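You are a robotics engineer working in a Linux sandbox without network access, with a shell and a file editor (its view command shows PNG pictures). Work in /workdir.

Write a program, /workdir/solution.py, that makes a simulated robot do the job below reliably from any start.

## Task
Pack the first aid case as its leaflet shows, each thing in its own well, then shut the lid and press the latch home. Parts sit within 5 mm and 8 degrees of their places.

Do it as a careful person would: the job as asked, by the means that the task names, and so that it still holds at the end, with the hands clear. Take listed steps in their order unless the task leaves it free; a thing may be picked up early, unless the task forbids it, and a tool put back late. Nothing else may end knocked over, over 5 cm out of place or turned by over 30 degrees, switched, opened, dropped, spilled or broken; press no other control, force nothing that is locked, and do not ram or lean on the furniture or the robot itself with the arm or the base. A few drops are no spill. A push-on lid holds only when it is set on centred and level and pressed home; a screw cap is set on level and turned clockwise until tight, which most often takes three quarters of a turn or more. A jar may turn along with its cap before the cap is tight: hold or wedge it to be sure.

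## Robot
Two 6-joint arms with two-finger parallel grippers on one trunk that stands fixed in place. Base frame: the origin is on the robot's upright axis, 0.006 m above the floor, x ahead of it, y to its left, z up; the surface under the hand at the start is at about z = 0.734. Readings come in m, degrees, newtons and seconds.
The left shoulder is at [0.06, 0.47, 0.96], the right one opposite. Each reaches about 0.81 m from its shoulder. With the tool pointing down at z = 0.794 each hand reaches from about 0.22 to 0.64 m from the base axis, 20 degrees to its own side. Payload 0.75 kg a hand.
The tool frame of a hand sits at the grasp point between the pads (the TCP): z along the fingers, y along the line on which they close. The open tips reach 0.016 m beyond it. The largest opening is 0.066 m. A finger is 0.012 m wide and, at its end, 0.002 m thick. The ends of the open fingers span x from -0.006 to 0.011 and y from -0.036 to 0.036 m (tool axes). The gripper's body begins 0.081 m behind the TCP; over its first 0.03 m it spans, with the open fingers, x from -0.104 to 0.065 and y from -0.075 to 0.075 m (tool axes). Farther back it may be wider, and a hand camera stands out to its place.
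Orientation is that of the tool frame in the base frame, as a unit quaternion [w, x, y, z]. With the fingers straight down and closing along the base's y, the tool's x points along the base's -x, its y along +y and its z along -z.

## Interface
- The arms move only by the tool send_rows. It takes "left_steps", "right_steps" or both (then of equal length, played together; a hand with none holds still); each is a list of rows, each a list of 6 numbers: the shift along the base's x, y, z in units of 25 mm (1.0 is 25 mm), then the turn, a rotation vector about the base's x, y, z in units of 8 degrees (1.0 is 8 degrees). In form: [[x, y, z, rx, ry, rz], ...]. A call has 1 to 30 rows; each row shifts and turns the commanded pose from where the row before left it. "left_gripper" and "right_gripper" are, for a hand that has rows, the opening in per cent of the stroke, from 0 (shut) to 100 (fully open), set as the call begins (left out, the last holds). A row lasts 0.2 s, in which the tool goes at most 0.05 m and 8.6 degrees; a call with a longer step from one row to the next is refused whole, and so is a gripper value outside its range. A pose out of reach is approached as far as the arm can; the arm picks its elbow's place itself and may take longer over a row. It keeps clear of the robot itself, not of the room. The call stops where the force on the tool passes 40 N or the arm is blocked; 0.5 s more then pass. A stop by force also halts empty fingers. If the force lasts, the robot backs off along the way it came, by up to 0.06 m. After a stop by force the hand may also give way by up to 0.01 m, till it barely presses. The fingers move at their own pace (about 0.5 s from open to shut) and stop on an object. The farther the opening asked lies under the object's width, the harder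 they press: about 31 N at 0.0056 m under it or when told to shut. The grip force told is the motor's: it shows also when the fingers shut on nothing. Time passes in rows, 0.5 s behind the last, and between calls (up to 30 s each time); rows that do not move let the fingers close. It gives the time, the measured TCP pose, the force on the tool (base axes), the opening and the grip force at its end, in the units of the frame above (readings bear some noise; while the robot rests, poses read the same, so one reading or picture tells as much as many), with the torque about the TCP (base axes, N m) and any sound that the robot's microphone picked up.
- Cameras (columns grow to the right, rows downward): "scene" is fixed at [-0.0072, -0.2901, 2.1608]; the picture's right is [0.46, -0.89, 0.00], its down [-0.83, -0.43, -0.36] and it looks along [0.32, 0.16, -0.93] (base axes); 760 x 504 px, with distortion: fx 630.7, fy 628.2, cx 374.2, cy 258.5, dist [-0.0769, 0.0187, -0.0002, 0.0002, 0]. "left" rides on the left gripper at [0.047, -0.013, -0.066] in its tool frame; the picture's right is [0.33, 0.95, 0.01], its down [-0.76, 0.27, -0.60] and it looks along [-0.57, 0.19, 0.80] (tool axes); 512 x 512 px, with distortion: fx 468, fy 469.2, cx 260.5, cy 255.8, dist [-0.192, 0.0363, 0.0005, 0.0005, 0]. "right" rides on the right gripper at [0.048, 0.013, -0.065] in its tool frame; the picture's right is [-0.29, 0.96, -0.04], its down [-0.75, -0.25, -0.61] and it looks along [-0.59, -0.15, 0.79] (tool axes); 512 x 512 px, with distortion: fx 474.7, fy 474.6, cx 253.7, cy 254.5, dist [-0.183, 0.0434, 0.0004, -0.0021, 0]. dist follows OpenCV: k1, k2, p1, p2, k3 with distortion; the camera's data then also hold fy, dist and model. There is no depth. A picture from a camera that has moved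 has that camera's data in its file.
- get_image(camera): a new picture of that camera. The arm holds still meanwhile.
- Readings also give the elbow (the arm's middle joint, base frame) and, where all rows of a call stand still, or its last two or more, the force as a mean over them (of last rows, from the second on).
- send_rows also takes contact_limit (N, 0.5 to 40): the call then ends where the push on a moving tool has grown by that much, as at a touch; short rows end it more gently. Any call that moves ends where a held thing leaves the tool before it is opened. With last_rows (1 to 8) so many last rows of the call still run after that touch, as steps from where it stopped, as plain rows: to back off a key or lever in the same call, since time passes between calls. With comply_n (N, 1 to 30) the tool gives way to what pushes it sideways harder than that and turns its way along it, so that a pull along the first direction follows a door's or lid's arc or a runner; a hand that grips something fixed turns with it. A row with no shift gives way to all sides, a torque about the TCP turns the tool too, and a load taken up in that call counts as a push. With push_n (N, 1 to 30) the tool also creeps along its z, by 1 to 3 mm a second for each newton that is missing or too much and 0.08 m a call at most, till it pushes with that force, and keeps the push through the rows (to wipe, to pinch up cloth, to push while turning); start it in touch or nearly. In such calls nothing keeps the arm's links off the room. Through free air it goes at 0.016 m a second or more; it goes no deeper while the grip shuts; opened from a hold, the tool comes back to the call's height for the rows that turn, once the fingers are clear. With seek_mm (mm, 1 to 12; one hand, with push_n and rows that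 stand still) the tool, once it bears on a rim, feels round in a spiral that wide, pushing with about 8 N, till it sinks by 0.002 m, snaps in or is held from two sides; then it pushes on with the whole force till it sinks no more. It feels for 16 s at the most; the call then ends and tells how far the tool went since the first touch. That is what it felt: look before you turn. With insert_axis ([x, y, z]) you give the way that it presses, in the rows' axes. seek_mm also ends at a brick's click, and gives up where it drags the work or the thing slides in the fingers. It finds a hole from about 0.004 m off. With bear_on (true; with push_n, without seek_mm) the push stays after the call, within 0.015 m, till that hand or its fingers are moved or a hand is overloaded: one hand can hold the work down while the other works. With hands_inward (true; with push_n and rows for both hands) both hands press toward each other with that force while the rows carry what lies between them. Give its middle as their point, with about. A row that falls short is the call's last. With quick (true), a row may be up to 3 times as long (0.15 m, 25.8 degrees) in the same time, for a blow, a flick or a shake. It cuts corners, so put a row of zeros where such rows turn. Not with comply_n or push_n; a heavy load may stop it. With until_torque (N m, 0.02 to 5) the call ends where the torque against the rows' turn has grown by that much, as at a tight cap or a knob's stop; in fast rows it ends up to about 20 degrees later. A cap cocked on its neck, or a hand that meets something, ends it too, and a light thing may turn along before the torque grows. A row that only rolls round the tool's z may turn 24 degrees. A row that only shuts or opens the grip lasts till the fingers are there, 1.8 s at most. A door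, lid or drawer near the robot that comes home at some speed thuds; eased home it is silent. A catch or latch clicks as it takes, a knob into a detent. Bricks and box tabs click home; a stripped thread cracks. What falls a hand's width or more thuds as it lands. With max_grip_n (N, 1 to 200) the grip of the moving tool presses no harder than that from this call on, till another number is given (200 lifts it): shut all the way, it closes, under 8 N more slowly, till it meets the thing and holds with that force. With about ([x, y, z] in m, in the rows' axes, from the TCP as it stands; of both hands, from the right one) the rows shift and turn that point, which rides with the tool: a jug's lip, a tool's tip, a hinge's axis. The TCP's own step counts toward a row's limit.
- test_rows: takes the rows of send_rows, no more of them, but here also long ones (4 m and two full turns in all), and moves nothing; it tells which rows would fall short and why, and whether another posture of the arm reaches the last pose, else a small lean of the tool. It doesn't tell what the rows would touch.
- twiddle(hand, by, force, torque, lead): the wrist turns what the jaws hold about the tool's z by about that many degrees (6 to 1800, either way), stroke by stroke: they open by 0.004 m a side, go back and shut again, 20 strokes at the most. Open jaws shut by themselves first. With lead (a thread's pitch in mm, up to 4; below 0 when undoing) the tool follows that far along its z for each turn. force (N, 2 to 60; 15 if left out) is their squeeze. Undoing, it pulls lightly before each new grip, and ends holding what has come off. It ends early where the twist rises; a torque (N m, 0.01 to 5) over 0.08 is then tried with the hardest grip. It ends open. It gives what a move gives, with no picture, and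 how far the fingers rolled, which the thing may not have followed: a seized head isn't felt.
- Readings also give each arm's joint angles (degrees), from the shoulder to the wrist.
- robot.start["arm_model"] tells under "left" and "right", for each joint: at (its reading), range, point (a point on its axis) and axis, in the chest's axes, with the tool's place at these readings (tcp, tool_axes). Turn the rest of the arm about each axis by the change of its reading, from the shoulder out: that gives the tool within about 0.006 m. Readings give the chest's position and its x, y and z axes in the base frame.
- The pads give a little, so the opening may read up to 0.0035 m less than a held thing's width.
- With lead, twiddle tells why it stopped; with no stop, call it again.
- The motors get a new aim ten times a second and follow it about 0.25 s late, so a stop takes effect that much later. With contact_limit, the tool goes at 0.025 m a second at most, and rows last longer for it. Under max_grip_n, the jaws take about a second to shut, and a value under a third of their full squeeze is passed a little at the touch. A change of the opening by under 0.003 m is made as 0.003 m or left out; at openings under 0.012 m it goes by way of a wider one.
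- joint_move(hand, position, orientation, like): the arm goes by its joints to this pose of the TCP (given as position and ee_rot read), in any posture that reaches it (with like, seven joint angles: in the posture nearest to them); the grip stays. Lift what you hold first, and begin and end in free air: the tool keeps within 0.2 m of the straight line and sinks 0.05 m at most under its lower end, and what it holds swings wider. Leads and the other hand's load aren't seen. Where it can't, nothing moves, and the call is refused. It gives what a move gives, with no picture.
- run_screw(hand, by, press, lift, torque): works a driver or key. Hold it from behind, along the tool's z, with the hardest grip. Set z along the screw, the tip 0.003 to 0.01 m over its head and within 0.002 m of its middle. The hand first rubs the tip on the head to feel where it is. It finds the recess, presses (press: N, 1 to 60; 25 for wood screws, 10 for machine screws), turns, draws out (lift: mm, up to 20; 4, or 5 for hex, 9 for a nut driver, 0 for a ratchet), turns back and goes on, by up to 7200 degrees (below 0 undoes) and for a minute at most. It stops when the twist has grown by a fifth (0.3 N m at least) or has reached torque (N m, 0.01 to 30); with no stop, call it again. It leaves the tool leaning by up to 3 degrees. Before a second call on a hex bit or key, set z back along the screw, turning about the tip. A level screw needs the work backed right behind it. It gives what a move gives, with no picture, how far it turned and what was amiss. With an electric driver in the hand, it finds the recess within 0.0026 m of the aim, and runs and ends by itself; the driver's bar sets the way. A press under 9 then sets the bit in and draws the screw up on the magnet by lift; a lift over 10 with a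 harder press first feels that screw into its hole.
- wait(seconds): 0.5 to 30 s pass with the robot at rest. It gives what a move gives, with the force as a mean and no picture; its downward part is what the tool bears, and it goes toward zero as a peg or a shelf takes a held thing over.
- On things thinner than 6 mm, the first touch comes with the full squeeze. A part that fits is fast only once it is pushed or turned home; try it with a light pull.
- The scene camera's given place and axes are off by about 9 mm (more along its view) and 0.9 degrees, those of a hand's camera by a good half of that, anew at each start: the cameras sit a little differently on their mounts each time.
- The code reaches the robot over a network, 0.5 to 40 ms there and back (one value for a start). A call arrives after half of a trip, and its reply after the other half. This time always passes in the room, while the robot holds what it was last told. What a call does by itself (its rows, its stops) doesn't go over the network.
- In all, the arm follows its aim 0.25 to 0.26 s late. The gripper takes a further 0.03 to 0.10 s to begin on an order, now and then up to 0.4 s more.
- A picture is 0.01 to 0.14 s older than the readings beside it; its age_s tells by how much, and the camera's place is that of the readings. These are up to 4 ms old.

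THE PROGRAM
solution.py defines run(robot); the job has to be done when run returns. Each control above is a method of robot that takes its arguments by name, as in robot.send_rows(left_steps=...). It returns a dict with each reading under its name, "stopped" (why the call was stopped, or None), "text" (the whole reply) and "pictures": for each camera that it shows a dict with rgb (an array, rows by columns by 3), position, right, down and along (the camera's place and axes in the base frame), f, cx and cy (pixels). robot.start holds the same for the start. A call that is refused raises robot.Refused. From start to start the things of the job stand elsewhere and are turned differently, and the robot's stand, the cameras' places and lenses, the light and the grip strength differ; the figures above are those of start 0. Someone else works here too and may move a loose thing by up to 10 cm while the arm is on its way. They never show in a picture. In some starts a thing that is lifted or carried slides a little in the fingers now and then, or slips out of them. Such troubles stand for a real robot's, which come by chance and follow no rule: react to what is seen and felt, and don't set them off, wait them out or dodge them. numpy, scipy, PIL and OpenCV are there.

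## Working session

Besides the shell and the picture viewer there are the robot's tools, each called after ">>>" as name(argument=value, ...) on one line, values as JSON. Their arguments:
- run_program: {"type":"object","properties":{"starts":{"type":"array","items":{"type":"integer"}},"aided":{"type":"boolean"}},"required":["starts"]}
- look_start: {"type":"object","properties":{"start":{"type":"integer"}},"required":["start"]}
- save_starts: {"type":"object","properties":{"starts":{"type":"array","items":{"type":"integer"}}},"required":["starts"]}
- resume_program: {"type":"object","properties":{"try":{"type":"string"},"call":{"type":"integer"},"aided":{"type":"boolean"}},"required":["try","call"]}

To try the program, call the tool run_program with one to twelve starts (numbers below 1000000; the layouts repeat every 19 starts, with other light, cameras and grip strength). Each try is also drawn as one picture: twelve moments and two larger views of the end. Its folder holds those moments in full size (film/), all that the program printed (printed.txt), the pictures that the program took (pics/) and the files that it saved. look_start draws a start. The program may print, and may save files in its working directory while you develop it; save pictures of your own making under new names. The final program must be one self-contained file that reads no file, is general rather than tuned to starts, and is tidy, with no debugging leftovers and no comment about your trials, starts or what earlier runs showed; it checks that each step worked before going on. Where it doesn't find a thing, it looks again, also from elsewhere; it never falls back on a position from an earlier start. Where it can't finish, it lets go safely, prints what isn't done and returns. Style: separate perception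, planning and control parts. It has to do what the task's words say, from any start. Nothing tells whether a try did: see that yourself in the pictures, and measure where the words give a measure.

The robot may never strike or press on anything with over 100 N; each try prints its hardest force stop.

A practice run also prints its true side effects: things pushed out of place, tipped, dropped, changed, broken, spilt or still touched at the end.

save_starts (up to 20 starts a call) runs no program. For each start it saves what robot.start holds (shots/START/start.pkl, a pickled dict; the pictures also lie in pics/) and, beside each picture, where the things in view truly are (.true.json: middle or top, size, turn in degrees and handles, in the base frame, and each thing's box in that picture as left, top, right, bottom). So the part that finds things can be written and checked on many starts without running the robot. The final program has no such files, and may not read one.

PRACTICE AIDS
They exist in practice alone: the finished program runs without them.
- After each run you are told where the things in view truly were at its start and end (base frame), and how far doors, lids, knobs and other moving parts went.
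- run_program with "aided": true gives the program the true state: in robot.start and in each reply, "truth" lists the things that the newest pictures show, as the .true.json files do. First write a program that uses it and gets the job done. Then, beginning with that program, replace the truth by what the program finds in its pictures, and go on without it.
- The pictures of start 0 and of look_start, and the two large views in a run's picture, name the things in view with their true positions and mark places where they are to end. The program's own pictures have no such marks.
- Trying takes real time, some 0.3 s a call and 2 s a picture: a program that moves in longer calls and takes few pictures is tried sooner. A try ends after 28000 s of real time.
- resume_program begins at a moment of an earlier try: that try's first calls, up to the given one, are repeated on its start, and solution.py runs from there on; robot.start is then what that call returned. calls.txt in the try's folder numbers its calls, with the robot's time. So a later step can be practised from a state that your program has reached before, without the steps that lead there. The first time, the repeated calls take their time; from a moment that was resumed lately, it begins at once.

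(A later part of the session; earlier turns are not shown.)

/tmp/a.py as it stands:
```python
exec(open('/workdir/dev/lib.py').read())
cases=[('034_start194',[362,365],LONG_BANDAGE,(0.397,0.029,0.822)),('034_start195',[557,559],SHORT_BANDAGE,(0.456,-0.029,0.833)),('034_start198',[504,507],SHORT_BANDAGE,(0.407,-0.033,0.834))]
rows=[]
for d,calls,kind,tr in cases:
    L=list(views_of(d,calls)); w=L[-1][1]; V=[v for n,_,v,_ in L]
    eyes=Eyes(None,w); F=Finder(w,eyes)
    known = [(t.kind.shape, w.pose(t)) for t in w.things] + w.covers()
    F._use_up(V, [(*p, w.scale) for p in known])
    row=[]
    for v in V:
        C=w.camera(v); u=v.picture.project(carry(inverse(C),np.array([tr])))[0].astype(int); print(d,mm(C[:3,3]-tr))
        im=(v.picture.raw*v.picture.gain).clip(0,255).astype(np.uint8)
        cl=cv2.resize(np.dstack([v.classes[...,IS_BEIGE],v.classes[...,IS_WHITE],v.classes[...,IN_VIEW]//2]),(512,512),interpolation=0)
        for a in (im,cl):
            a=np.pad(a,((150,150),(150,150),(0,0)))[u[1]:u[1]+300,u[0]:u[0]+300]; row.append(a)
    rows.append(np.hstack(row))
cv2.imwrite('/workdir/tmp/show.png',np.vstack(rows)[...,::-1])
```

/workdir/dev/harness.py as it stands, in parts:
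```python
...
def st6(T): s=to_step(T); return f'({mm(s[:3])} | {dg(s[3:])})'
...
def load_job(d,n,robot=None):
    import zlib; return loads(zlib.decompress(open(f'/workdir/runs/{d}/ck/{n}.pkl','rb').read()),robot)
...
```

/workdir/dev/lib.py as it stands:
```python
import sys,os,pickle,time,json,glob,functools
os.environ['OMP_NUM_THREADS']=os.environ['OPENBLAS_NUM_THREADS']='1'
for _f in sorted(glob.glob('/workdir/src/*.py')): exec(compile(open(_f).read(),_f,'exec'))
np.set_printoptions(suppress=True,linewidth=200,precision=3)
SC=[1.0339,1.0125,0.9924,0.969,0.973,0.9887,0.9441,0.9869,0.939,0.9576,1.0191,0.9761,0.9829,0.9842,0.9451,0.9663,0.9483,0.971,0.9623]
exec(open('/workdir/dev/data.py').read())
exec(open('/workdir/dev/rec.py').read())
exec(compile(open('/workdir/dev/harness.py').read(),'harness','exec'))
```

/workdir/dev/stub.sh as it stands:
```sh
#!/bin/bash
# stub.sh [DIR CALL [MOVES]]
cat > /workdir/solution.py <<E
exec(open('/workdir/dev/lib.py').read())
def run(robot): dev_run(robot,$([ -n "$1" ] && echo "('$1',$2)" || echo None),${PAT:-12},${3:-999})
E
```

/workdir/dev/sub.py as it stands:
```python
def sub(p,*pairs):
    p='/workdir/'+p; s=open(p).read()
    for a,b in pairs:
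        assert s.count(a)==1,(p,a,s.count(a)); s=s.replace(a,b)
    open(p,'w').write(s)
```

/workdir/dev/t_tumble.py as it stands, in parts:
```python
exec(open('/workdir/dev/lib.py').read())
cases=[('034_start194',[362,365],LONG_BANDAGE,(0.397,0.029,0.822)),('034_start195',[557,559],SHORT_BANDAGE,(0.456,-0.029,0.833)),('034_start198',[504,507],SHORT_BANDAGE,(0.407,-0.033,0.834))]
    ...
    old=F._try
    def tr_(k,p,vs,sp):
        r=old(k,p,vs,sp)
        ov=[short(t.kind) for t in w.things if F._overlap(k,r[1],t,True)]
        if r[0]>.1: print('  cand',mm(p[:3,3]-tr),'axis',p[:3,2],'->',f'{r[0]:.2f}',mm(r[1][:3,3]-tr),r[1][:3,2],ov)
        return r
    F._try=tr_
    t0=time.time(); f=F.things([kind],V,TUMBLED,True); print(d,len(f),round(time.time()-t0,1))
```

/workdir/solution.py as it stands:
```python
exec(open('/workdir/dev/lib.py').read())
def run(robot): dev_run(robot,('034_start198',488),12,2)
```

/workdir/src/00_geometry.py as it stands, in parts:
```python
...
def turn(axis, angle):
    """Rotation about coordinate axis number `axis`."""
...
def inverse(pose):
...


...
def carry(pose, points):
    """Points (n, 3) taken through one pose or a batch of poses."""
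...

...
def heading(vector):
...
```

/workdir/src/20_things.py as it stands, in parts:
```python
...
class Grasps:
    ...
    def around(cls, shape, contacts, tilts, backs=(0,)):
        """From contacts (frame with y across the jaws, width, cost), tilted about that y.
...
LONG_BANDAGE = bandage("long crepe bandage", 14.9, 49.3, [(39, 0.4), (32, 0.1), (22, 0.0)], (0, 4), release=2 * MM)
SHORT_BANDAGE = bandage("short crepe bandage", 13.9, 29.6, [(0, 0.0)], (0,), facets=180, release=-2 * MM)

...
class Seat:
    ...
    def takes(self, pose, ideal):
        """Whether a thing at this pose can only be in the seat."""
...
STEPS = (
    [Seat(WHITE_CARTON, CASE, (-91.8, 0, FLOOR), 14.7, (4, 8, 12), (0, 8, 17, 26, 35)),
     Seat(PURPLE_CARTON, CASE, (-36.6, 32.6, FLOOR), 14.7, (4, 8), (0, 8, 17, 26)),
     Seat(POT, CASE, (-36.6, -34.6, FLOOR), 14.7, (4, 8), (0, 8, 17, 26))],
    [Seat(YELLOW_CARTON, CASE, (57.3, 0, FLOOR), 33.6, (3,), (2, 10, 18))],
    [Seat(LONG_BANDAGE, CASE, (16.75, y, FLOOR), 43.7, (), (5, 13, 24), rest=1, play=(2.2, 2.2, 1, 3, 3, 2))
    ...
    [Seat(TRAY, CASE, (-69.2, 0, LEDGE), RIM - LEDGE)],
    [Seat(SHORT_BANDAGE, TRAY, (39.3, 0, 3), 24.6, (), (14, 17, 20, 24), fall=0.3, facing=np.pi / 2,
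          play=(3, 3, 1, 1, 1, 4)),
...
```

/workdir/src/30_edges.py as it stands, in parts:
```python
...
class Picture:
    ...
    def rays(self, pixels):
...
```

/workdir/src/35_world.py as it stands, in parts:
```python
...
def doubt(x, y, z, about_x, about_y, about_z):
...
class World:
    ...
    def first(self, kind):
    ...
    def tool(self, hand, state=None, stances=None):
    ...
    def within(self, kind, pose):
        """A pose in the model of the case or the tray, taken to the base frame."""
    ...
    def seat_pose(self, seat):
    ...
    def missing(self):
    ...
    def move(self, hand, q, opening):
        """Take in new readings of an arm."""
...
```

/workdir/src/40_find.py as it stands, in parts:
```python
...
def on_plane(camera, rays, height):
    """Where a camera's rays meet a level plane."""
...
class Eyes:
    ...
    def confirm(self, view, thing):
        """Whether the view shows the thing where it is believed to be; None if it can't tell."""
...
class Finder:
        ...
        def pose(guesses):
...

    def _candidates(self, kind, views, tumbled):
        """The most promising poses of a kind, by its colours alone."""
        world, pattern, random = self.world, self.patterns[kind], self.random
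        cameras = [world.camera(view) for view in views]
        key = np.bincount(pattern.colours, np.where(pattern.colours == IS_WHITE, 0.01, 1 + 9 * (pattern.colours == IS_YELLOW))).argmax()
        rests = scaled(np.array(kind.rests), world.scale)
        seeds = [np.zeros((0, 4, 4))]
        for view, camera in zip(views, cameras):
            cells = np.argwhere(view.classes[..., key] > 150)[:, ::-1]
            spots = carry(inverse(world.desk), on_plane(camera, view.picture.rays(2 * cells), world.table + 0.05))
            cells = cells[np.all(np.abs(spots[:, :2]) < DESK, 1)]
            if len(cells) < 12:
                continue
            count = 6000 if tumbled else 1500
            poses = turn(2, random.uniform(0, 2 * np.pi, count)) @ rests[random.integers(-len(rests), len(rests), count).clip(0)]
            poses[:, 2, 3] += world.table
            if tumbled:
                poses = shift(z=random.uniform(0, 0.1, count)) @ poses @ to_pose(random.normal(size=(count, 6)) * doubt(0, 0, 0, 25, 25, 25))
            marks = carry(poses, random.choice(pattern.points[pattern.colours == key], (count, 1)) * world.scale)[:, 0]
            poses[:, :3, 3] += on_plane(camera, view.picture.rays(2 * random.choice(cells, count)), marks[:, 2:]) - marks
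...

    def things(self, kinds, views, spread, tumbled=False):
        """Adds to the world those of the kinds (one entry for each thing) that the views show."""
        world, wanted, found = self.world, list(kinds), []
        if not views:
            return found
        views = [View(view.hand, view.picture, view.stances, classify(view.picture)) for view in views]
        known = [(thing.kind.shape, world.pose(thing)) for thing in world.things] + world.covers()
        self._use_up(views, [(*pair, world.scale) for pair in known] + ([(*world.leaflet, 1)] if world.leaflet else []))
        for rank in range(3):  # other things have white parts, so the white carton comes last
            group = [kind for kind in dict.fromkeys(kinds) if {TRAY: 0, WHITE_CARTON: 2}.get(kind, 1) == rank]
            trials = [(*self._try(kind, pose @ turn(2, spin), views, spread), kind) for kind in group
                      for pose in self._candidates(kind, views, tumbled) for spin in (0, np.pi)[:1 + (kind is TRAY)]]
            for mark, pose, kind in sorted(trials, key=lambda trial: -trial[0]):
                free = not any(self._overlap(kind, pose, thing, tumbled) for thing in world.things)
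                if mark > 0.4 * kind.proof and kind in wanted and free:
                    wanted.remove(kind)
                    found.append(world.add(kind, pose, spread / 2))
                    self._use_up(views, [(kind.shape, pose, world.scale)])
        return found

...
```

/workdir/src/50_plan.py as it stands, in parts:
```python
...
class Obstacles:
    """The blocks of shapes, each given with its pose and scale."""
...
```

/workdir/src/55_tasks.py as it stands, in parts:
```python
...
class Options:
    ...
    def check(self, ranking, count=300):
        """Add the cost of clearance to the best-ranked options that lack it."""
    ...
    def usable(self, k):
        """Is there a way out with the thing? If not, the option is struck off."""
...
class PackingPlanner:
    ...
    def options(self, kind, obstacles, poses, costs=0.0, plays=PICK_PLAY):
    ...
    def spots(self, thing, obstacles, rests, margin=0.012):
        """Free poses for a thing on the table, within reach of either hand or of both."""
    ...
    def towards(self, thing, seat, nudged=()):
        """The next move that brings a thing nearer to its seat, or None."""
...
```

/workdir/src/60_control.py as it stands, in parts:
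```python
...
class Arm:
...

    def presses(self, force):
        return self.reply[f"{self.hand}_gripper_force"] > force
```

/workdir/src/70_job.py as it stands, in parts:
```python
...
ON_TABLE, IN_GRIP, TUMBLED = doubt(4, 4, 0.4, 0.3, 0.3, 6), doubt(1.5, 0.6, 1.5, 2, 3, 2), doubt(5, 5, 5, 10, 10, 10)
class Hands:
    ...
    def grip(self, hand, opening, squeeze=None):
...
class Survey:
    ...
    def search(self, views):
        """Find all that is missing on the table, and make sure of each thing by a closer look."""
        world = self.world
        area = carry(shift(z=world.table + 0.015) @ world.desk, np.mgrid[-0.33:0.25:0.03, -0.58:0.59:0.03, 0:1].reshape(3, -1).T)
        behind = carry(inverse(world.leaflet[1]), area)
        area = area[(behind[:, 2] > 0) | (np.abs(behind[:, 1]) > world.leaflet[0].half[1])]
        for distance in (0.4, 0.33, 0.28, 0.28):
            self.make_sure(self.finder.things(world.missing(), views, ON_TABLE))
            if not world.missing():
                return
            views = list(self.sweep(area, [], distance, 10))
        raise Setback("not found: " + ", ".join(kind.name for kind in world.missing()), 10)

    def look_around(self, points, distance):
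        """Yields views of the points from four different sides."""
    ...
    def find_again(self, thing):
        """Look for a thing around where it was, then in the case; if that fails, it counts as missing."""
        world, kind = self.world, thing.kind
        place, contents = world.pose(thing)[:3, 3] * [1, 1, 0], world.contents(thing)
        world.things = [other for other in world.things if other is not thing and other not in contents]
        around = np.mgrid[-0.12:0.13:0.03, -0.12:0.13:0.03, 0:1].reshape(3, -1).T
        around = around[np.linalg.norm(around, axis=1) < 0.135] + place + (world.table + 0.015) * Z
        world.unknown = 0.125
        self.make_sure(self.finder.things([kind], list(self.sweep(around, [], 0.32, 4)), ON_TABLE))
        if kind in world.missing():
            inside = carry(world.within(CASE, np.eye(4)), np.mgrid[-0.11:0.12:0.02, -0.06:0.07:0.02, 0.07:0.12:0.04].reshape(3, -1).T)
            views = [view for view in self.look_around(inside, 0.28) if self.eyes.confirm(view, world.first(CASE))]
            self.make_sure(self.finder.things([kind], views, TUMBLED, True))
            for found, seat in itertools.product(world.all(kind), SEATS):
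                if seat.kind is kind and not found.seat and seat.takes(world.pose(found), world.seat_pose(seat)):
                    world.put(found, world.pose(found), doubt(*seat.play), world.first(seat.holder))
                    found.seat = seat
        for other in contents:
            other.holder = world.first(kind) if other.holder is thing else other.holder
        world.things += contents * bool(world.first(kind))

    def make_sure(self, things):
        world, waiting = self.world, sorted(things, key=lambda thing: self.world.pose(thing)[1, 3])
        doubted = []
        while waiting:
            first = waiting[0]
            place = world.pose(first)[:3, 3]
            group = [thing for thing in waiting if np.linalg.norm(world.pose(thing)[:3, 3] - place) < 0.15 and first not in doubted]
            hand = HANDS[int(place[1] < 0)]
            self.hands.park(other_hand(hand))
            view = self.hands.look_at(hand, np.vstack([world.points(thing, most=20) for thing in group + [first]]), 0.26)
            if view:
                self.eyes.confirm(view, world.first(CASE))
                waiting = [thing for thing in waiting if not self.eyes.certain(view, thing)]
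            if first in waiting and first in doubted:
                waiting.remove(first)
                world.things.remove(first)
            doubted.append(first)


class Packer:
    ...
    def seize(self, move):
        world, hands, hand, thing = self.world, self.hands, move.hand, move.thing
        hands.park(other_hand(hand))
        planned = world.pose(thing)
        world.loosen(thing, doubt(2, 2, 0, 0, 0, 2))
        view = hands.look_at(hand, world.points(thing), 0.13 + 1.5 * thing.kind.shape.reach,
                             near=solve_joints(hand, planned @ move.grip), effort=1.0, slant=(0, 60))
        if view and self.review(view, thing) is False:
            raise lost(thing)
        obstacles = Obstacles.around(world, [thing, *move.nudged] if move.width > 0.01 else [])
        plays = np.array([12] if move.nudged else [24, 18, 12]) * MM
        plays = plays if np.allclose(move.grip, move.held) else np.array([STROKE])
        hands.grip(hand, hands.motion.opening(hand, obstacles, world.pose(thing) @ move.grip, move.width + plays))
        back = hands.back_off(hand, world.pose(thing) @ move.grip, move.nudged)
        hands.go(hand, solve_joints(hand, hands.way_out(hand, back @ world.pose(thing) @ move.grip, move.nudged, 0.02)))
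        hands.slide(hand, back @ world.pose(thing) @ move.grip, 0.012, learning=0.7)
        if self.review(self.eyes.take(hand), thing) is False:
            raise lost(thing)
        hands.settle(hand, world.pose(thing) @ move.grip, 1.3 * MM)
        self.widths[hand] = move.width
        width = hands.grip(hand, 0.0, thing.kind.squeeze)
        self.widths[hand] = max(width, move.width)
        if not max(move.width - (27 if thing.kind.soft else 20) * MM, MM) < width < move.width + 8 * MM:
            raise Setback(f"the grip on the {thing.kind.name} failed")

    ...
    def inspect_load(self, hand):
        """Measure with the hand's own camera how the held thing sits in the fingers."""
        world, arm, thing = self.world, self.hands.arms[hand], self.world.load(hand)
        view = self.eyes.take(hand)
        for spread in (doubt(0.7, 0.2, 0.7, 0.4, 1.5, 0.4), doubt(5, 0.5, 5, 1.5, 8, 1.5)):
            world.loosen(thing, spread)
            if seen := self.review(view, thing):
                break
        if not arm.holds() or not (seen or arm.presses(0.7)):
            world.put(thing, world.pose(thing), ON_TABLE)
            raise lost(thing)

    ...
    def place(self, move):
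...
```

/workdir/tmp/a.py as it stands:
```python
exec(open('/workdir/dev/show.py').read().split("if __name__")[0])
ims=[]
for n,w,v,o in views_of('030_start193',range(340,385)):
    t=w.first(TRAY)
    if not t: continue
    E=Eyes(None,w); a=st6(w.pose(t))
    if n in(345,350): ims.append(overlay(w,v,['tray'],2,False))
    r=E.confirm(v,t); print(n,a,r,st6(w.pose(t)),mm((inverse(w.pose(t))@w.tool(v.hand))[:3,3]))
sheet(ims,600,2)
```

```bash
cd /workdir && head -70 runs/040_start198/log.txt
```

```text
[489]  grip r 42.0 -> 41.8 0.0 
[490]  move r rise by -0.0 0.0 80.0 miss -0.9 0.7 -0.4 | 0.1 -0.3 0.0 F [-1. -1. -7.] w 0.0418  
[492]  grip r 66.0 -> 66.0 0.0 
[494] PIC r find_again sweep
[496] PIC r find_again sweep
[498] PIC r find_again sweep
[502] PIC l find_again look_around
[502]    case sc 0.62 col 0.75 sh 0.41 n 600 sur 0.6
[504] PIC l find_again look_around
[504]    case sc 0.67 col 0.96 sh 0.17 n 244 sur 1.8
[507] PIC r find_again look_around
[507]    case sc 0.68 col 1.00 sh 0.28 n 356 sur 0.8
[509] PIC r find_again look_around
[509]    case sc 0.71 col 0.94 sh 0.21 n 399 sur 1.3
[512] PIC l find_again make_sure
[512]    short sc 0.01 col 0.02 sh 1.00 n 156 sur 0.5
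[514] PIC l find_again make_sure
[514]    short sc 0.01 col 0.02 sh 1.00 n 156 sur 0.5
[516] PIC l search sweep
[519] PIC r search sweep
[522] PIC l search sweep
[525] PIC r search sweep
[528] PIC l search sweep
[530] PIC l search sweep
[533] PIC r search sweep
[536] PIC l search sweep
[538] PIC l search make_sure
[538]    short sc 0.01 col 0.43 sh 1.00 n 164 sur 0.4
[541] PIC l search make_sure
[541]    short sc 0.01 col 0.46 sh 1.00 n 159 sur 0.6
[544] PIC l search sweep
[547] PIC r search sweep
[550] PIC l search sweep
[553] PIC r search sweep
[556] PIC l search sweep
[559] PIC r search sweep
[562] PIC l search sweep
[565] PIC r search sweep
[568] PIC l search sweep
[571] PIC r search sweep
[574] PIC l search sweep
[577] PIC r search sweep
[580] PIC l search sweep
[583] PIC r search sweep
[586] PIC l search sweep
[589] PIC l search sweep
[593] PIC r search sweep
[596] PIC l search sweep
[600] PIC r search sweep
[604] PIC l search sweep
[607] PIC r search sweep
[610] PIC l search sweep
[613] PIC r search sweep
[616] PIC l search sweep
[619] PIC l search sweep
[622] PIC l search sweep
[625] PIC r search sweep
[625] SETBACK not found: short crepe bandage ['search']
[628] PIC l search sweep
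[631] PIC r search sweep
[634] PIC l search sweep
[637] PIC r search sweep
[640] PIC l search sweep
[643] PIC r search sweep
[646] PIC l search sweep
[648] PIC l search sweep
[651] PIC r search sweep
[654] PIC l search sweep
[657] PIC r search sweep
[660] PIC l search sweep
```

```bash
cd /workdir && sed -i "s/^cases=.*/cases=[('040_start198',[502,504,507,509],SHORT_BANDAGE,(0.407,-0.033,0.834))]/" dev/t_tumble.py /tmp/a.py && sed -i 's/if r\[0\]>.1:/if r[0]>.05:/' dev/t_tumble.py && python3 dev/t_tumble.py | head -30; sed -i 's/rows.append(np.hstack(row))/rows+=[np.hstack(row[:4]),np.hstack(row[4:])]/' /tmp/a.py; python3 /tmp/a.py | head
```

```text
  cand -5.6 0.2 -2.4 axis [0.737 0.674 0.049] -> 0.24 -3.6 -0.7 -1.2 [0.589 0.608 0.533] []
  cand -6.1 -3.2 11.9 axis [-0.724 -0.651 -0.228] -> 0.24 -3.5 -0.9 -0.9 [-0.591 -0.606 -0.532] []
  cand -4.8 -1.6 4.2 axis [0.633 0.529 0.565] -> 0.17 -3.6 -0.6 -1.0 [0.588 0.607 0.534] []
  cand -1.7 9.5 -21.5 axis [0.267 0.031 0.963] -> 0.12 1.5 5.5 -12.0 [0.314 0.248 0.916] ['tray']
  cand 2.7 -4.0 -9.7 axis [-0.206 -0.733 -0.648] -> 0.10 2.0 -2.5 -6.4 [-0.266 -0.632 -0.727] ['tray']
  cand -12.7 6.2 -3.0 axis [-0.843 -0.354 -0.406] -> 0.18 -7.0 3.0 -3.5 [-0.697 -0.435 -0.571] []
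  cand 13.4 9.9 27.5 axis [0.311 0.06  0.949] -> 0.15 9.1 11.0 19.2 [0.304 0.045 0.952] []
  cand -7.7 -1.7 -17.0 axis [0.637 0.691 0.342] -> 0.24 -3.8 -0.7 -1.8 [0.589 0.608 0.532] []
  cand 211.3 588.0 -54.1 axis [ 0.118  0.952 -0.283] -> 0.26 212.2 590.2 -52.0 [ 0.144  0.926 -0.35 ] []
  cand 206.9 566.6 -46.9 axis [ 0.104  0.961 -0.255] -> 0.27 204.1 570.1 -44.8 [-0.077  0.932 -0.353] []
  cand 214.6 614.3 -67.0 axis [ 0.129  0.967 -0.22 ] -> 0.13 213.9 616.3 -62.2 [ 0.055  0.931 -0.362] []
  cand -19.7 -10.9 -30.3 axis [ 0.131 -0.197  0.972] -> 0.13 -20.2 -13.8 -28.9 [0.18  0.02  0.983] ['tray']
  cand 0.0 24.6 -3.5 axis [ 0.429 -0.725  0.538] -> 0.06 0.7 19.2 -3.1 [ 0.634 -0.699  0.33 ] []
  cand -1.4 26.7 -22.0 axis [ 0.445 -0.428  0.787] -> 0.08 -10.2 24.4 -15.6 [ 0.479 -0.272  0.835] ['tray']
040_start198 1 5.9
040_start198 73.5 16.0 247.5
040_start198 -154.4 80.8 223.3
040_start198 -85.3 -129.4 206.0
040_start198 98.3 -137.7 182.5
```

View /workdir/tmp/show.png

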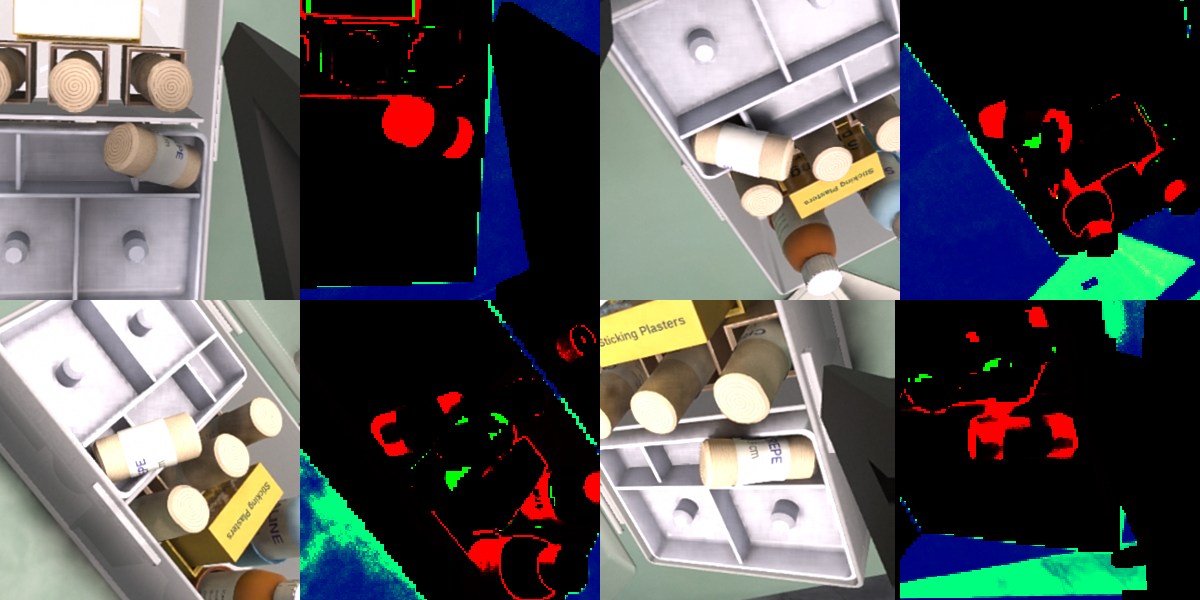

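```bash
cd /workdir && cat > /tmp/e.py <<'E'
exec(open('dev/sub.py').read())
sub('src/40_find.py',
('''    def _candidates(self, kind, views, tumbled):
        """The most promising poses of a kind, by its colours alone."""
        world, pattern, random = self.world, self.patterns[kind], self.random
''','''    def _candidates(self, kind, views, fallen_at):
        """The most promising poses of a kind, by its colours alone."""
        world, pattern, random, tumbled = self.world, self.patterns[kind], self.random, fallen_at is not None
'''),
('''            spots = carry(inverse(world.desk), on_plane(camera, view.picture.rays(2 * cells), world.table + 0.05))
            cells = cells[np.all(np.abs(spots[:, :2]) < DESK, 1)]
''','''            spots = on_plane(camera, view.picture.rays(2 * cells), world.table + 0.05)
            on_desk = np.all(np.abs(carry(inverse(world.desk), spots)[:, :2]) < DESK, 1)
            cells = cells[np.linalg.norm((spots - fallen_at)[:, :2], axis=1) < 0.18 if tumbled else on_desk]
'''),
('''    def things(self, kinds, views, spread, tumbled=False):
        """Adds to the world those of the kinds (one entry for each thing) that the views show."""
        world, wanted, found = self.world, list(kinds), []
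''','''    def things(self, kinds, views, spread, fallen_at=None):
        """Adds to the world those of the kinds (one entry for each thing) that the views show.

        They rest on the bare table, unless they have fallen at a given place: there they may lie anyhow.
        """
        world, wanted, found, tumbled = self.world, list(kinds), [], fallen_at is not None
'''),
("self._candidates(kind, views, tumbled)","self._candidates(kind, views, fallen_at)"),
)
sub('src/70_job.py',
('''        if kind in world.missing():
            inside = carry(world.within(CASE, np.eye(4)), np.mgrid[-0.11:0.12:0.02, -0.06:0.07:0.02, 0.07:0.12:0.04].reshape(3, -1).T)
            views = [view for view in self.look_around(inside, 0.28) if self.eyes.confirm(view, world.first(CASE))]
            self.make_sure(self.finder.things([kind], views, TUMBLED, True))
            for found, seat in itertools.product(world.all(kind), SEATS):
                if seat.kind is kind and not found.seat and seat.takes(world.pose(found), world.seat_pose(seat)):
                    world.put(found, world.pose(found), doubt(*seat.play), world.first(seat.holder))
                    found.seat = seat
''','''        if kind in world.missing():
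            self.find_fallen(place)
'''),
('''        """Look for a thing around where it was, then in the case; if that fails, it counts as missing."""''',
'''        """Look for a thing around where it was; if that fails, it counts as missing."""'''),
('''    def make_sure(self, things):''','''    def find_fallen(self, place):
        """Look near a place for missing things that lie in or on others."""
        world, case = self.world, self.world.first(CASE)
        points = np.mgrid[-0.09:0.1:0.03, -0.09:0.1:0.03, 0:1].reshape(3, -1).T + (*place[:2], world.table + 0.08)
        views = []
        for view in self.look_around(points, 0.28):
            self.eyes.confirm(view, case)
            views.append(view)
        self.make_sure(self.finder.things(world.missing(), views, TUMBLED, place))
        for thing, seat in itertools.product(world.things, SEATS):
            if seat.kind is thing.kind and not thing.seat and seat.takes(world.pose(thing), world.seat_pose(seat)):
                world.put(thing, world.pose(thing), doubt(*seat.play), world.first(seat.holder))
                thing.seat = seat

    def make_sure(self, things):'''),
('''            self.make_sure(self.finder.things(world.missing(), views, ON_TABLE))
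            if not world.missing():
''','''            self.make_sure(self.finder.things(world.missing(), views, ON_TABLE))
            if world.missing() and distance < 0.3:
                self.find_fallen(world.pose(world.first(CASE))[:3, 3])
            if not world.missing():
'''))
E
python3 /tmp/e.py;  sed -i "s/TUMBLED,True/TUMBLED,np.array(tr)/" dev/t_tumble.py; python3 dev/t_tumble.py | tail -4
```

```text
  cand 98.5 -30.6 -47.4 axis [-0.387 -0.175  0.905] -> 0.06 95.1 -33.0 -47.4 [-0.37  -0.169  0.913] ['anti']
  cand -30.5 -27.9 -19.8 axis [-0.468 -0.684 -0.559] -> 0.09 -31.4 -28.6 -17.1 [-0.578 -0.711 -0.402] ['case', 'tray']
  cand 3.7 16.4 -43.3 axis [-0.139 -0.096  0.986] -> 0.11 2.8 21.6 -44.7 [-0.074 -0.246  0.966] ['tray', 'pot']
040_start198 1 6.2
```

>>> resume_program(try="034_start198", call=488, aided=true)

```text
start 198: the program ran to its end; ended at 1512 s after 146 calls; force stops 0; side effects: none; picture: runs/041_start198/film.png
truly, at the start (base frame, m): first aid case middle [0.524, 0.003, 0.788], turned -30.0 degrees; white dressing carton middle [0.44, -0.376, 0.759], turned -61.0 degrees; purple lozenge carton middle [0.565, -0.389, 0.766], turned 99.0 degrees; yellow plaster carton middle [0.342, 0.222, 0.779], turned -1.0 degrees; small saline bottle middle [0.574, 0.33, 0.798], turned -157.0 degrees; small antiseptic bottle middle [0.419, 0.555, 0.798], turned 23.0 degrees; red balm pot middle [0.67, 0.206, 0.764], turned -114.0 degrees; long crepe bandage middle [0.478, 0.252, 0.756]; long crepe bandage middle [0.276, 0.437, 0.756]; long crepe bandage middle [0.401, 0.339, 0.756]; lift out tray middle [0.411, -0.217, 0.756], turned -62.0 degrees; short crepe bandage middle [0.54, -0.272, 0.754]; plaster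 tape reel middle [0.309, -0.148, 0.755], turned 52.0 degrees; plaster tape reel middle [0.573, 0.231, 0.755], turned 13.0 degrees; green latch middle [0.597, 0.129, 0.995], turned to 70.0 degrees (shut 0.0, open 80.0); case lid middle [0.59, 0.117, 0.901], turned to 110.0 degrees (shut 0.0, open 110.0)
truly, at the end (base frame, m): first aid case middle [0.444, 0.001, 0.788], turned -19.0 degrees; white dressing carton middle [0.362, 0.027, 0.764], turned 161.0 degrees; yellow plaster carton middle [0.494, -0.018, 0.784], turned 161.0 degrees; small saline bottle middle [0.547, 0.001, 0.803], turned -82.0 degrees; small antiseptic bottle middle [0.522, -0.069, 0.803], turned 78.0 degrees; long crepe bandage middle [0.442, -0.052, 0.794]; long crepe bandage middle [0.458, -0.005, 0.793]; long crepe bandage middle [0.474, 0.039, 0.793]; lift out tray middle [0.38, 0.02, 0.816], turned -19.0 degrees; short crepe bandage middle [0.407, -0.033, 0.834]; plaster tape reel middle [0.351, -0.007, 0.82], turned -131.0 degrees; plaster tape reel middle [0.374, 0.059, 0.82], turned 174.0 degrees; case lid middle [0.488, 0.127, 0.901], turned to 110.0 degrees (shut 0.0, open 110.0); green case handle middle [0.491, 0.131, 0.875], turned to 0.1 degrees (shut 0.0, open 90.0); green latch middle [0.492, 0.139, 0.995], turned to 70.0 degrees (shut 0.0, open 80.0)
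truly, parts that move: green latch turns from 0 (shut) to 80 (open) degrees: 70 at the start, 70 to 70 on the way, 70 at the end; case lid turns from 0 (shut) to 110 (open) degrees: 110 at the start, 110 to 110 on the way, 110 at the end; green case handle turns from 0 (shut) to 90 (open) degrees: 0 at the start, 0 to 0.1 on the way, 0.1 at the end
634:no hand can get at the next piece of work@[] | 634:no hand can get at the next piece of work@[] | 634:no hand can get at the next piece of work@[] 634 135
```

```bash
cd /workdir && grep -v "  case\|  tray\|  long\|  reel" runs/037_start198/log.txt | head -70 | cut -c1-150; cat src/15_robot.py | sed -n 1,98p | grep -n "PAD\|TIP\|STROKE\|def finger_points" -A3 | head -50
```

```text
[466] MOVE short r seat c13 grip (-5.3 0.0 3.1 | 0.0 97.5 -0.0) cpu 1
[469] PIC r pick seize
[469]    short sc 0.63 col 1.00 sh 1.00 n 156 sur 2.6
[470]  grip r 50.0 -> 49.6 0.1 
[471]  move r seize by 3.0 -31.5 -30.0 miss 0.5 -0.6 -0.2 | 0.1 -0.4 -0.1 F [4. 1. 4.] w 0.0496  
[472]  move r seize by -0.5 0.6 -19.8 miss -1.0 0.4 -1.2 | 0.0 -0.1 0.0 F [-1. -1.  4.] w 0.0496  
[473] PIC r pick seize
[473]    short sc 0.69 col 0.99 sh 1.00 n 149 sur 2.0
[474]  move r settle by 0.8 2.8 -22.5 miss 2.0 0.1 1.4 | 0.1 -0.2 -0.2 F [-10.  -4.   4.] w 0.0496  
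[475]  move r settle by -2.0 -0.1 -1.4 miss -0.3 -0.1 -0.1 | -0.0 0.0 0.2 F [11.  3. -1.] w 0.0496  
[476]  grip r 0.0 -> 11.9 1.5 
[477]  move r withdraw by 0.0 0.0 30.0 miss 1.4 0.3 1.5 | -0.0 -0.3 -0.2 F [-2. -0. -7.] w 0.0088  
[478] PIC r place inspect_load
[478]    short sc 0.33 col 0.78 sh 0.51 n 83 sur 1.3
[478]  load shift (0.6 1.3 1.2 | 0.5 0.5 -2.0)
[479]  move r place by -128.9 276.7 80.6 miss -0.5 0.6 -0.1 | 0.3 0.2 0.0 F [-11. -14.  -0.] w 0.0088  
[480] PIC r measure_load inspect_load
[480]    short sc 0.38 col 0.80 sh 0.40 n 71 sur 2.7
[480]  load shift (0.0 0.9 -0.4 | 0.3 0.2 -0.8)
[480]  witness shift 0.0 0.0 0.0 | 0.0 0.0 0.0
[481]  move r place by 0.8 1.6 -14.6 miss 0.5 1.0 2.6 | 0.5 -0.4 0.2 F [-1. -2.  4.] w 0.0088  
[482]  move r place by -0.4 -0.9 -8.9 miss -0.9 -0.9 -2.0 | -0.1 0.1 -0.1 F [2. 4. 5.] w 0.0088  
[483] PIC r measure_load inspect_load
[483]    short sc 0.39 col 0.80 sh 0.39 n 69 sur 3.6
[483]  load shift (0.2 0.9 -0.1 | 0.3 -0.2 0.4)
[486] PIC l measure_load witness
[486]    short sc 0.36 col 0.96 sh 0.57 n 120 sur 0.2
[486]  witness shift -0.0 0.0 -0.2 | -0.5 0.1 0.1
[487]  move r settle by 0.2 0.8 2.0 miss -0.5 0.1 -0.1 | -0.4 0.4 0.0 F [ 8. 11. -3.] w 0.0088  
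[488]  move r lower by 0.5 -0.1 -10.2 miss 0.4 0.0 -0.2 | -0.4 0.2 0.0 F [3. 3. 3.] w 0.0088  
[489] PIC r lower inspect_load
[489]    short sc 0.40 col 0.81 sh 0.39 n 68 sur 1.5
[489]  load shift (0.3 -0.3 -0.4 | -0.1 -0.2 0.2)
[489]  release at -0.1 0.3 18.7 0.6 tilt 6.9
[490]  grip r 24.0 -> 23.6 0.2 
[491]  move r let_go by 0.0 0.0 10.0 miss 0.1 1.0 1.8 | 0.3 -0.1 -0.1 F [ 3.  5. -5.] w 0.0238  
[492]  grip r 39.0 -> 38.8 0.2 
[495]  move r let_go by -1.6 -2.6 24.8 miss -0.3 -0.2 -0.1 | 0.1 0.1 -0.1 F [-1. -1. -7.] w 0.0388  
[496]  move r withdraw by -1.3 -2.1 19.8 miss 0.8 0.2 0.3 | 0.1 -0.1 0.2 F [ 0.  0. -7.] w 0.0388  
[497]  grip r 66.0 -> 65.8 0.1 
[499] PIC r carry_out verify_seat
[499]    suppose 1 0.25 1.6 4.0 -2.3 0.1
[499]    suppose 1 0.38 2.6 2.9 14.6 3.9
[501] PIC r carry_out verify_seat
[501]    suppose 2 0.32 -0.6 -0.8 -0.7 2.5
[501]    suppose 2 0.32 3.4 -0.0 7.6 2.3
[501]    short sc 0.38 col 0.86 sh 0.99 n 118 sur 0.6
[501] DONE short r seat c13 [1.0 -0.5 -0.3 / 0.3] TRUE short -3,-1,0/9! ''
[503] PIC r
[505] PIC r
10:STROKE = 0.066
11:PAD = np.array([2.5, 0, 6]) * MM  # the middle of the pads in the tool frame
12:TIP = np.array([2.5, 0, 16]) * MM  # between the fingertips
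13-DOWN = np.diag([-1.0, 1, -1, 1])
14-# Cross-sections of a finger: tool z, half its width, its inner and outer face from the pad.
15-FINGER = np.array([(-72, 20, 6, 28), (-52, 20, 6, 28), (-45, 29, 5, 28), (-35, 23, 4, 25),
--
68:def finger_points(side, opening, heights):
69-    """Points (height, 5, 3) along the four long edges and the back of a finger."""
70-    half, inner, outer = (np.interp(heights, FINGER[:, 0], FINGER[:, k]) * MM for k in (1, 2, 3))
71:    rows = [np.c_[PAD[0] + k * half, side * (opening / 2 + face), np.asarray(heights) * MM]
72-            for k, face in ((-1, inner), (1, inner), (-1, outer), (0, outer), (1, outer))]
73-    return np.stack(rows, 1)
74-
```

```bash
cd /workdir && sed -n 14,18p src/15_robot.py; cat dev/crop.py | head -20; python3 dev/crop.py 037_start198 short 486-505 0.05 380 | head
```

```text
# Cross-sections of a finger: tool z, half its width, its inner and outer face from the pad.
FINGER = np.array([(-72, 20, 6, 28), (-52, 20, 6, 28), (-45, 29, 5, 28), (-35, 23, 4, 25),
                   (-20, 17, 3, 18), (0, 10, 1, 8), (16, 5, 0, 2)])
PALM = (Shape().block((-21, 21), (-75, 75), (-97, -72)).block((-31, 31), (-75, 75), (-104, -90))
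        .block((-32, 32), (-36, 36), (-215, -97)).block((-106, -25), (-22, 22), (-135, -96))
# crop.py DIR kind [from] [radius mm] : crops of all views around a thing -> tmp/show.png
exec(open('/workdir/dev/show.py').read().split("if __name__")[0])
d,k=sys.argv[1:3]; a,b=[int(x) for x in (sys.argv[3] if len(sys.argv)>3 else '0-9999').split('-')]; R=float(sys.argv[4]) if len(sys.argv)>4 else 45; S=int(sys.argv[5]) if len(sys.argv)>5 else 280; ims=[]
for n,w,v,o in views_of(d,range(a,b+1)):
    t=[t for t in w.things if short(t.kind)==k]; t=[x for x in t if x.holder in HANDS] or t
    if not t: continue
    p=(inverse(w.camera(v))@w.pose(t[0]))[:3,3]; c=v.picture.project(p[None])[0]; r=int(min(470*R*1e-3/abs(p[2]),300))
    im=cv2.getRectSubPix(np.clip(v.picture.raw*v.picture.gain,0,255).astype(np.uint8)[...,::-1].copy(),(2*r,2*r),tuple(np.clip(c,0,512))); im=cv2.resize(im,(S,S),interpolation=cv2.INTER_CUBIC); cv2.putText(im,f'{n} {v.hand[0]}',(5,15),0,.5,(0,0,255)); ims.append(im)
sheet(ims,S,4)Traceback (most recent call last):
  File "/workdir/dev/crop.py", line 8, in <module>
    im=cv2.getRectSubPix(np.clip(v.picture.raw*v.picture.gain,0,255).astype(np.uint8)[...,::-1].copy(),(2*r,2*r),tuple(np.clip(c,0,512))); im=cv2.resize(im,(S,S),interpolation=cv2.INTER_CUBIC); cv2.putText(im,f'{n} {v.hand[0]}',(5,15),0,.5,(0,0,255)); ims.append(im)
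                                                                                                                                              ~~~~~~~~~~^^^^^^^^^^^^^^^^^^^^^^^^^^^^^^^^^^^^^^^^
cv2.error: OpenCV(4.12.0) /io/opencv/modules/imgproc/src/resize.cpp:4208: error: (-215:Assertion failed) !ssize.empty() in function 'resize'
```

View /workdir/tmp/show.png

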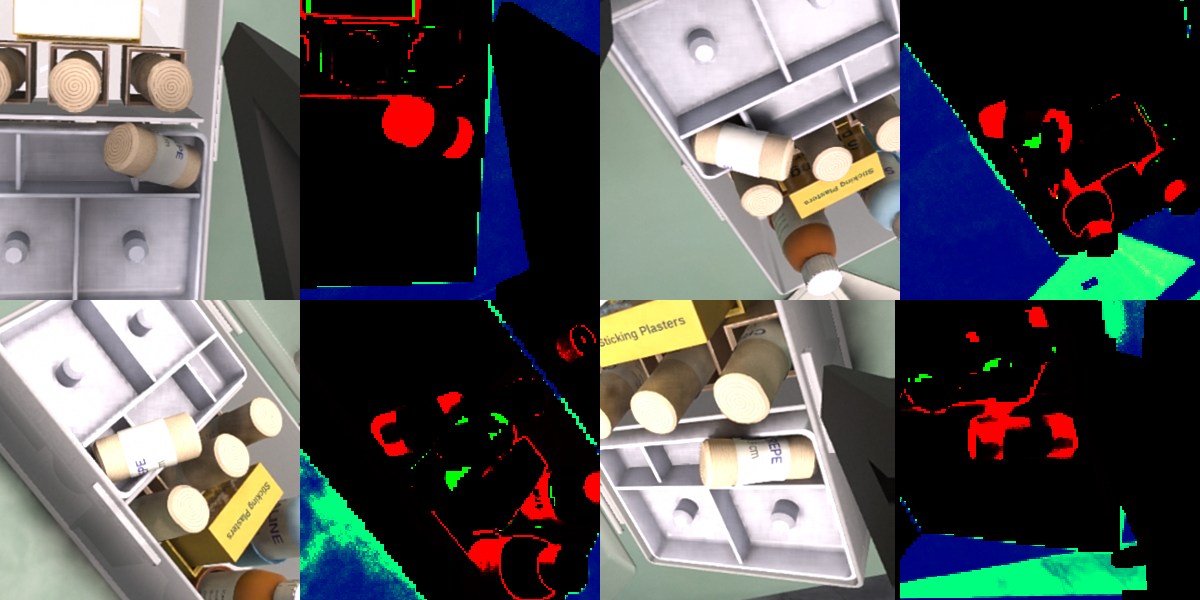

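```bash
cd /workdir && python3 dev/crop.py 037_start198 short 486-505 45 290 | head
```

```text
(no output)
```

View /workdir/tmp/show.png

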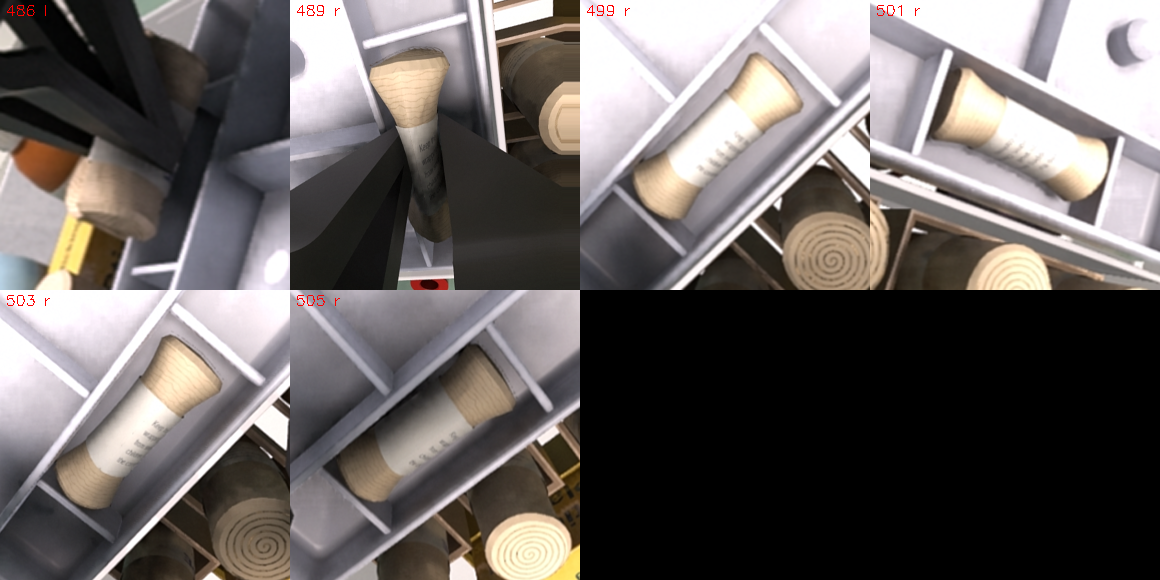

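```bash
cd /workdir && for d in 030_start190 030_start191 030_start193 034_start192 034_start195 034_start196 034_start197 034_start198 035_start198 036_start198; do echo $d; awk '/MOVE short/{f=1} f&&/grip .* ->|DONE|release/{print} /DONE short/{f=0}' runs/$d/log.txt | cut -c1-110 | sed -n '2,4p;$p' | tr '\n' ';'; echo; done
```

```text
030_start190
[548]  grip l 22.1 -> 22.8 0.1 ;[549]  grip l 18.6 -> 16.9 0.7 ;[562]  release at -0.2 0.3 9.8 0.2 tilt 9.2;[569] DONE short l seat c7 [1.3 -1.9 -0.0 / 1.4] '';
030_start191
[390]  grip l 21.5 -> 12.5 1.8 ;[392] DONE short l seat c8 [-276.2 -105.3 -37.1 / 13.2] Setback('the short crepe bandage is not where it shoul;[406] DONE short l seat c8 [-275.0 -104.3 -66.5 / 13.8] Setback('the short crepe bandage is not where it shoul;[445] DONE short l seat c8 [-0.4 2.3 -0.2 / 1.2] '';
030_start193
[432]  grip l 20.3 -> 18.2 0.6 ;[436] DONE short l seat c9 [1.0 -0.2 49.5 / 0.1] Setback('the short crepe bandage is not where it should be');[485]  grip l 50.8 -> 51.1 0.1 ;[508] DONE short l seat c9 [1.1 0.1 -0.1 / 1.1] '';
034_start192
[596]  grip r 29.5 -> 30.1 0.0 ;[597]  grip r 26.8 -> 27.0 0.1 ;[598]  grip r 23.7 -> 22.0 0.2 ;[624] DONE short r seat c9 [-0.2 2.8 2.1 / 3.4] TRUE short -0,2,0/2 '';
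034_start195
[485]  grip l 29.4 -> 29.1 0.1 ;[486]  grip l 25.8 -> 25.7 0.0 ;[487]  grip l 22.4 -> 22.6 0.0 ;[537] DONE short l seat c9 [2.3 -0.1 27.4 / 0.1] TRUE short 6,8,11/39! Setback('the short crepe bandage is not;
034_start196
[515]  grip r 28.2 -> 28.6 0.0 ;[516]  grip r 25.3 -> 25.6 0.1 ;[517]  grip r 22.3 -> 22.7 0.1 ;[675] DONE short r seat c12 [1.7 3.6 2.0 / 1.4] TRUE short -3,3,-1/1 '';
034_start197
[479]  grip l 29.2 -> 30.6 0.1 ;[480]  grip l 27.3 -> 27.6 0.1 ;[481]  grip l 24.3 -> 23.6 0.1 ;[507] DONE short l seat c12 [-1.9 2.2 2.2 / 1.3] TRUE short -2,3,1/3 '';
034_start198
[475]  grip r 28.0 -> 27.5 0.0 ;[476]  grip r 24.2 -> 24.7 0.0 ;[477]  grip r 21.4 -> 21.8 0.1 ;[483] DONE short r seat c13 [-2.5 -9.7 33.0 / 0.4] TRUE short 6,-41,16/30! Setback('the short crepe bandage si;
035_start198

036_start198
```

```bash
cd /workdir && cat > /tmp/e.py <<'E'
exec(open('dev/sub.py').read())
sub('src/20_things.py',
("13.9, 29.6, [(0, 0.0)], (0,), facets=180","13.9, 29.6, [(0, 0.0), (10, 12.0), (20, 16.0)], (0,), facets=180"),
("24.6, (), (14, 17, 20, 24), fall=0.3","24.6, (6,), (14, 17, 20, 24, 28), fall=0.3"))
sub('src/70_job.py',
("width = hands.grip(hand, 0.0, thing.kind.squeeze)","width = hands.grip(hand, thing.kind.soft * move.width / 2, thing.kind.squeeze)"),
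("if not max(move.width - (27 if thing.kind.soft else 20) * MM, MM) < width < move.width + 8 * MM:",
 "if not max(move.width - 20 * MM, MM) < width < move.width + 8 * MM or not hands.arms[hand].presses():"),
("arm.presses(0.7)","arm.presses()"))
sub('src/60_control.py',
('''    def presses(self, force):
        return self.reply[f"{self.hand}_gripper_force"] > force''','''    def presses(self):
        return self.reply[f"{self.hand}_gripper_force"] > 0.35'''))
E
python3 /tmp/e.py; cat > /tmp/a.py <<'E'
exec(open('/workdir/dev/lib.py').read())
job=load_job('041_start198',634); w=job.world; P=job.planner; t=w.first(SHORT_BANDAGE); seat=STEPS[5][0]
print(w.pose(t))
O=Obstacles.around(w,[t]); o=P.options(t.kind,O,[w.pose(t)]); o.check(o.cost,5000); print(len(o.cost),np.isfinite(o.cost).sum(),np.sort(o.cost)[:5])
for k in np.argsort(o.cost)[:5]: print(o.usable(k),st6(inverse(w.pose(t))@o.tool[k]))
t0=time.time(); m=P.towards(t,seat); print(m and (m.cost,m.hand,type(m.goal)),time.time()-t0)
E
python3 /tmp/a.py | head -30
```

```text
[[ 0.522  0.6    0.606  0.403]
 [-0.784  0.057  0.619 -0.034]
 [ 0.337 -0.798  0.5    0.836]
 [ 0.     0.     0.     1.   ]]
747 151 [8.167 8.167 8.689 8.689 8.799]
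True (1.6 -4.5 3.7 | -96.5 67.6 74.0)
True (1.6 -4.5 3.7 | -96.5 67.6 74.0)
True (0.0 -6.1 -0.0 | -85.5 -85.5 -57.1)
True (0.0 -6.1 -0.0 | -85.5 -85.5 -57.1)
True (2.1 -5.7 -0.8 | -63.1 -90.1 -48.4)
None 0.22549891471862793
```

```bash
cd /workdir && grep -n "def heading" -A3 src/00_geometry.py; cat > /tmp/e.py <<'E'
exec(open('dev/sub.py').read())
sub('src/40_find.py',
("found.append(world.add(kind, pose, spread / 2))","found.append(world.add(kind, pose @ turn(2, kind.round * tumbled * heading(pose[2, :2])), spread / 2))"))
E
python3 /tmp/e.py; sed -i 's/^print(w.pose(t))/w.put(t,w.pose(t)@turn(2,heading(w.pose(t)[2,:2])),np.zeros(6))/' /tmp/a.py; python3 /tmp/a.py | tail -1; dev/stub.sh 034_start198 488 2
```

```text
82:def heading(vector):
83-    return np.arctan2(vector[..., 1], vector[..., 0])
84-
85-
(np.float64(22.077060603942755), 'right', <class '__main__.Seat'>) 1.5508191585540771
```

>>> resume_program(try="034_start198", call=488, aided=true)

```text
start 198: the program ran to its end; ended at 1497 s after 153 calls; force stops 0; side effects: none; picture: runs/042_start198/film.png
truly, at the start (base frame, m): first aid case middle [0.524, 0.003, 0.788], turned -30.0 degrees; white dressing carton middle [0.44, -0.376, 0.759], turned -61.0 degrees; purple lozenge carton middle [0.565, -0.389, 0.766], turned 99.0 degrees; yellow plaster carton middle [0.342, 0.222, 0.779], turned -1.0 degrees; small saline bottle middle [0.574, 0.33, 0.798], turned -157.0 degrees; small antiseptic bottle middle [0.419, 0.555, 0.798], turned 23.0 degrees; red balm pot middle [0.67, 0.206, 0.764], turned -114.0 degrees; long crepe bandage middle [0.478, 0.252, 0.756]; long crepe bandage middle [0.276, 0.437, 0.756]; long crepe bandage middle [0.401, 0.339, 0.756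]; lift out tray middle [0.411, -0.217, 0.756], turned -62.0 degrees; short crepe bandage middle [0.54, -0.272, 0.754]; plaster tape reel middle [0.309, -0.148, 0.755], turned 52.0 degrees; plaster tape reel middle [0.573, 0.231, 0.755], turned 13.0 degrees; green latch middle [0.597, 0.129, 0.995], turned to 70.0 degrees (shut 0.0, open 80.0); case lid middle [0.59, 0.117, 0.901], turned to 110.0 degrees (shut 0.0, open 110.0)
truly, at the end (base frame, m): first aid case middle [0.444, 0.001, 0.788], turned -19.0 degrees; white dressing carton middle [0.362, 0.027, 0.764], turned 161.0 degrees; purple lozenge carton middle [0.42, 0.04, 0.771], turned -19.0 degrees; yellow plaster carton middle [0.494, -0.018, 0.784], turned 161.0 degrees; small saline bottle middle [0.547, 0.001, 0.803], turned -82.0 degrees; small antiseptic bottle middle [0.522, -0.069, 0.803], turned 78.0 degrees; red balm pot middle [0.4, -0.02, 0.769], turned -137.0 degrees; long crepe bandage middle [0.442, -0.052, 0.793]; long crepe bandage middle [0.458, -0.006, 0.793]; long crepe bandage middle [0.474, 0.039, 0.793]; lift out tray middle [0.382, 0.019, 0.816], turned -19.0 degrees; short crepe bandage middle [0.414, 0.007, 0.818]; plaster tape reel middle [0.309, -0.148, 0.755], turned 52.0 degrees; plaster tape reel middle [0.573, 0.231, 0.755], turned 13.0 degrees; case lid middle [0.488, 0.127, 0.901], turned to 110.0 degrees (shut 0.0, open 110.0); green case handle middle [0.491, 0.131, 0.875], turned to 0.1 degrees (shut 0.0, open 90.0)
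truly, parts that move: green latch turns from 0 (shut) to 80 (open) degrees: 70 at the start, 70 to 70 on the way, 70 at the end; case lid turns from 0 (shut) to 110 (open) degrees: 110 at the start, 110 to 110 on the way, 110 at the end; green case handle turns from 0 (shut) to 90 (open) degrees: 0 at the start, 0 to 0.1 on the way, 0.1 at the end
591:stopped in row 5 (right hand): the held thing left@['follow', '_send'] | StopIteration() | short 6,-41,16/30! 641 35
```

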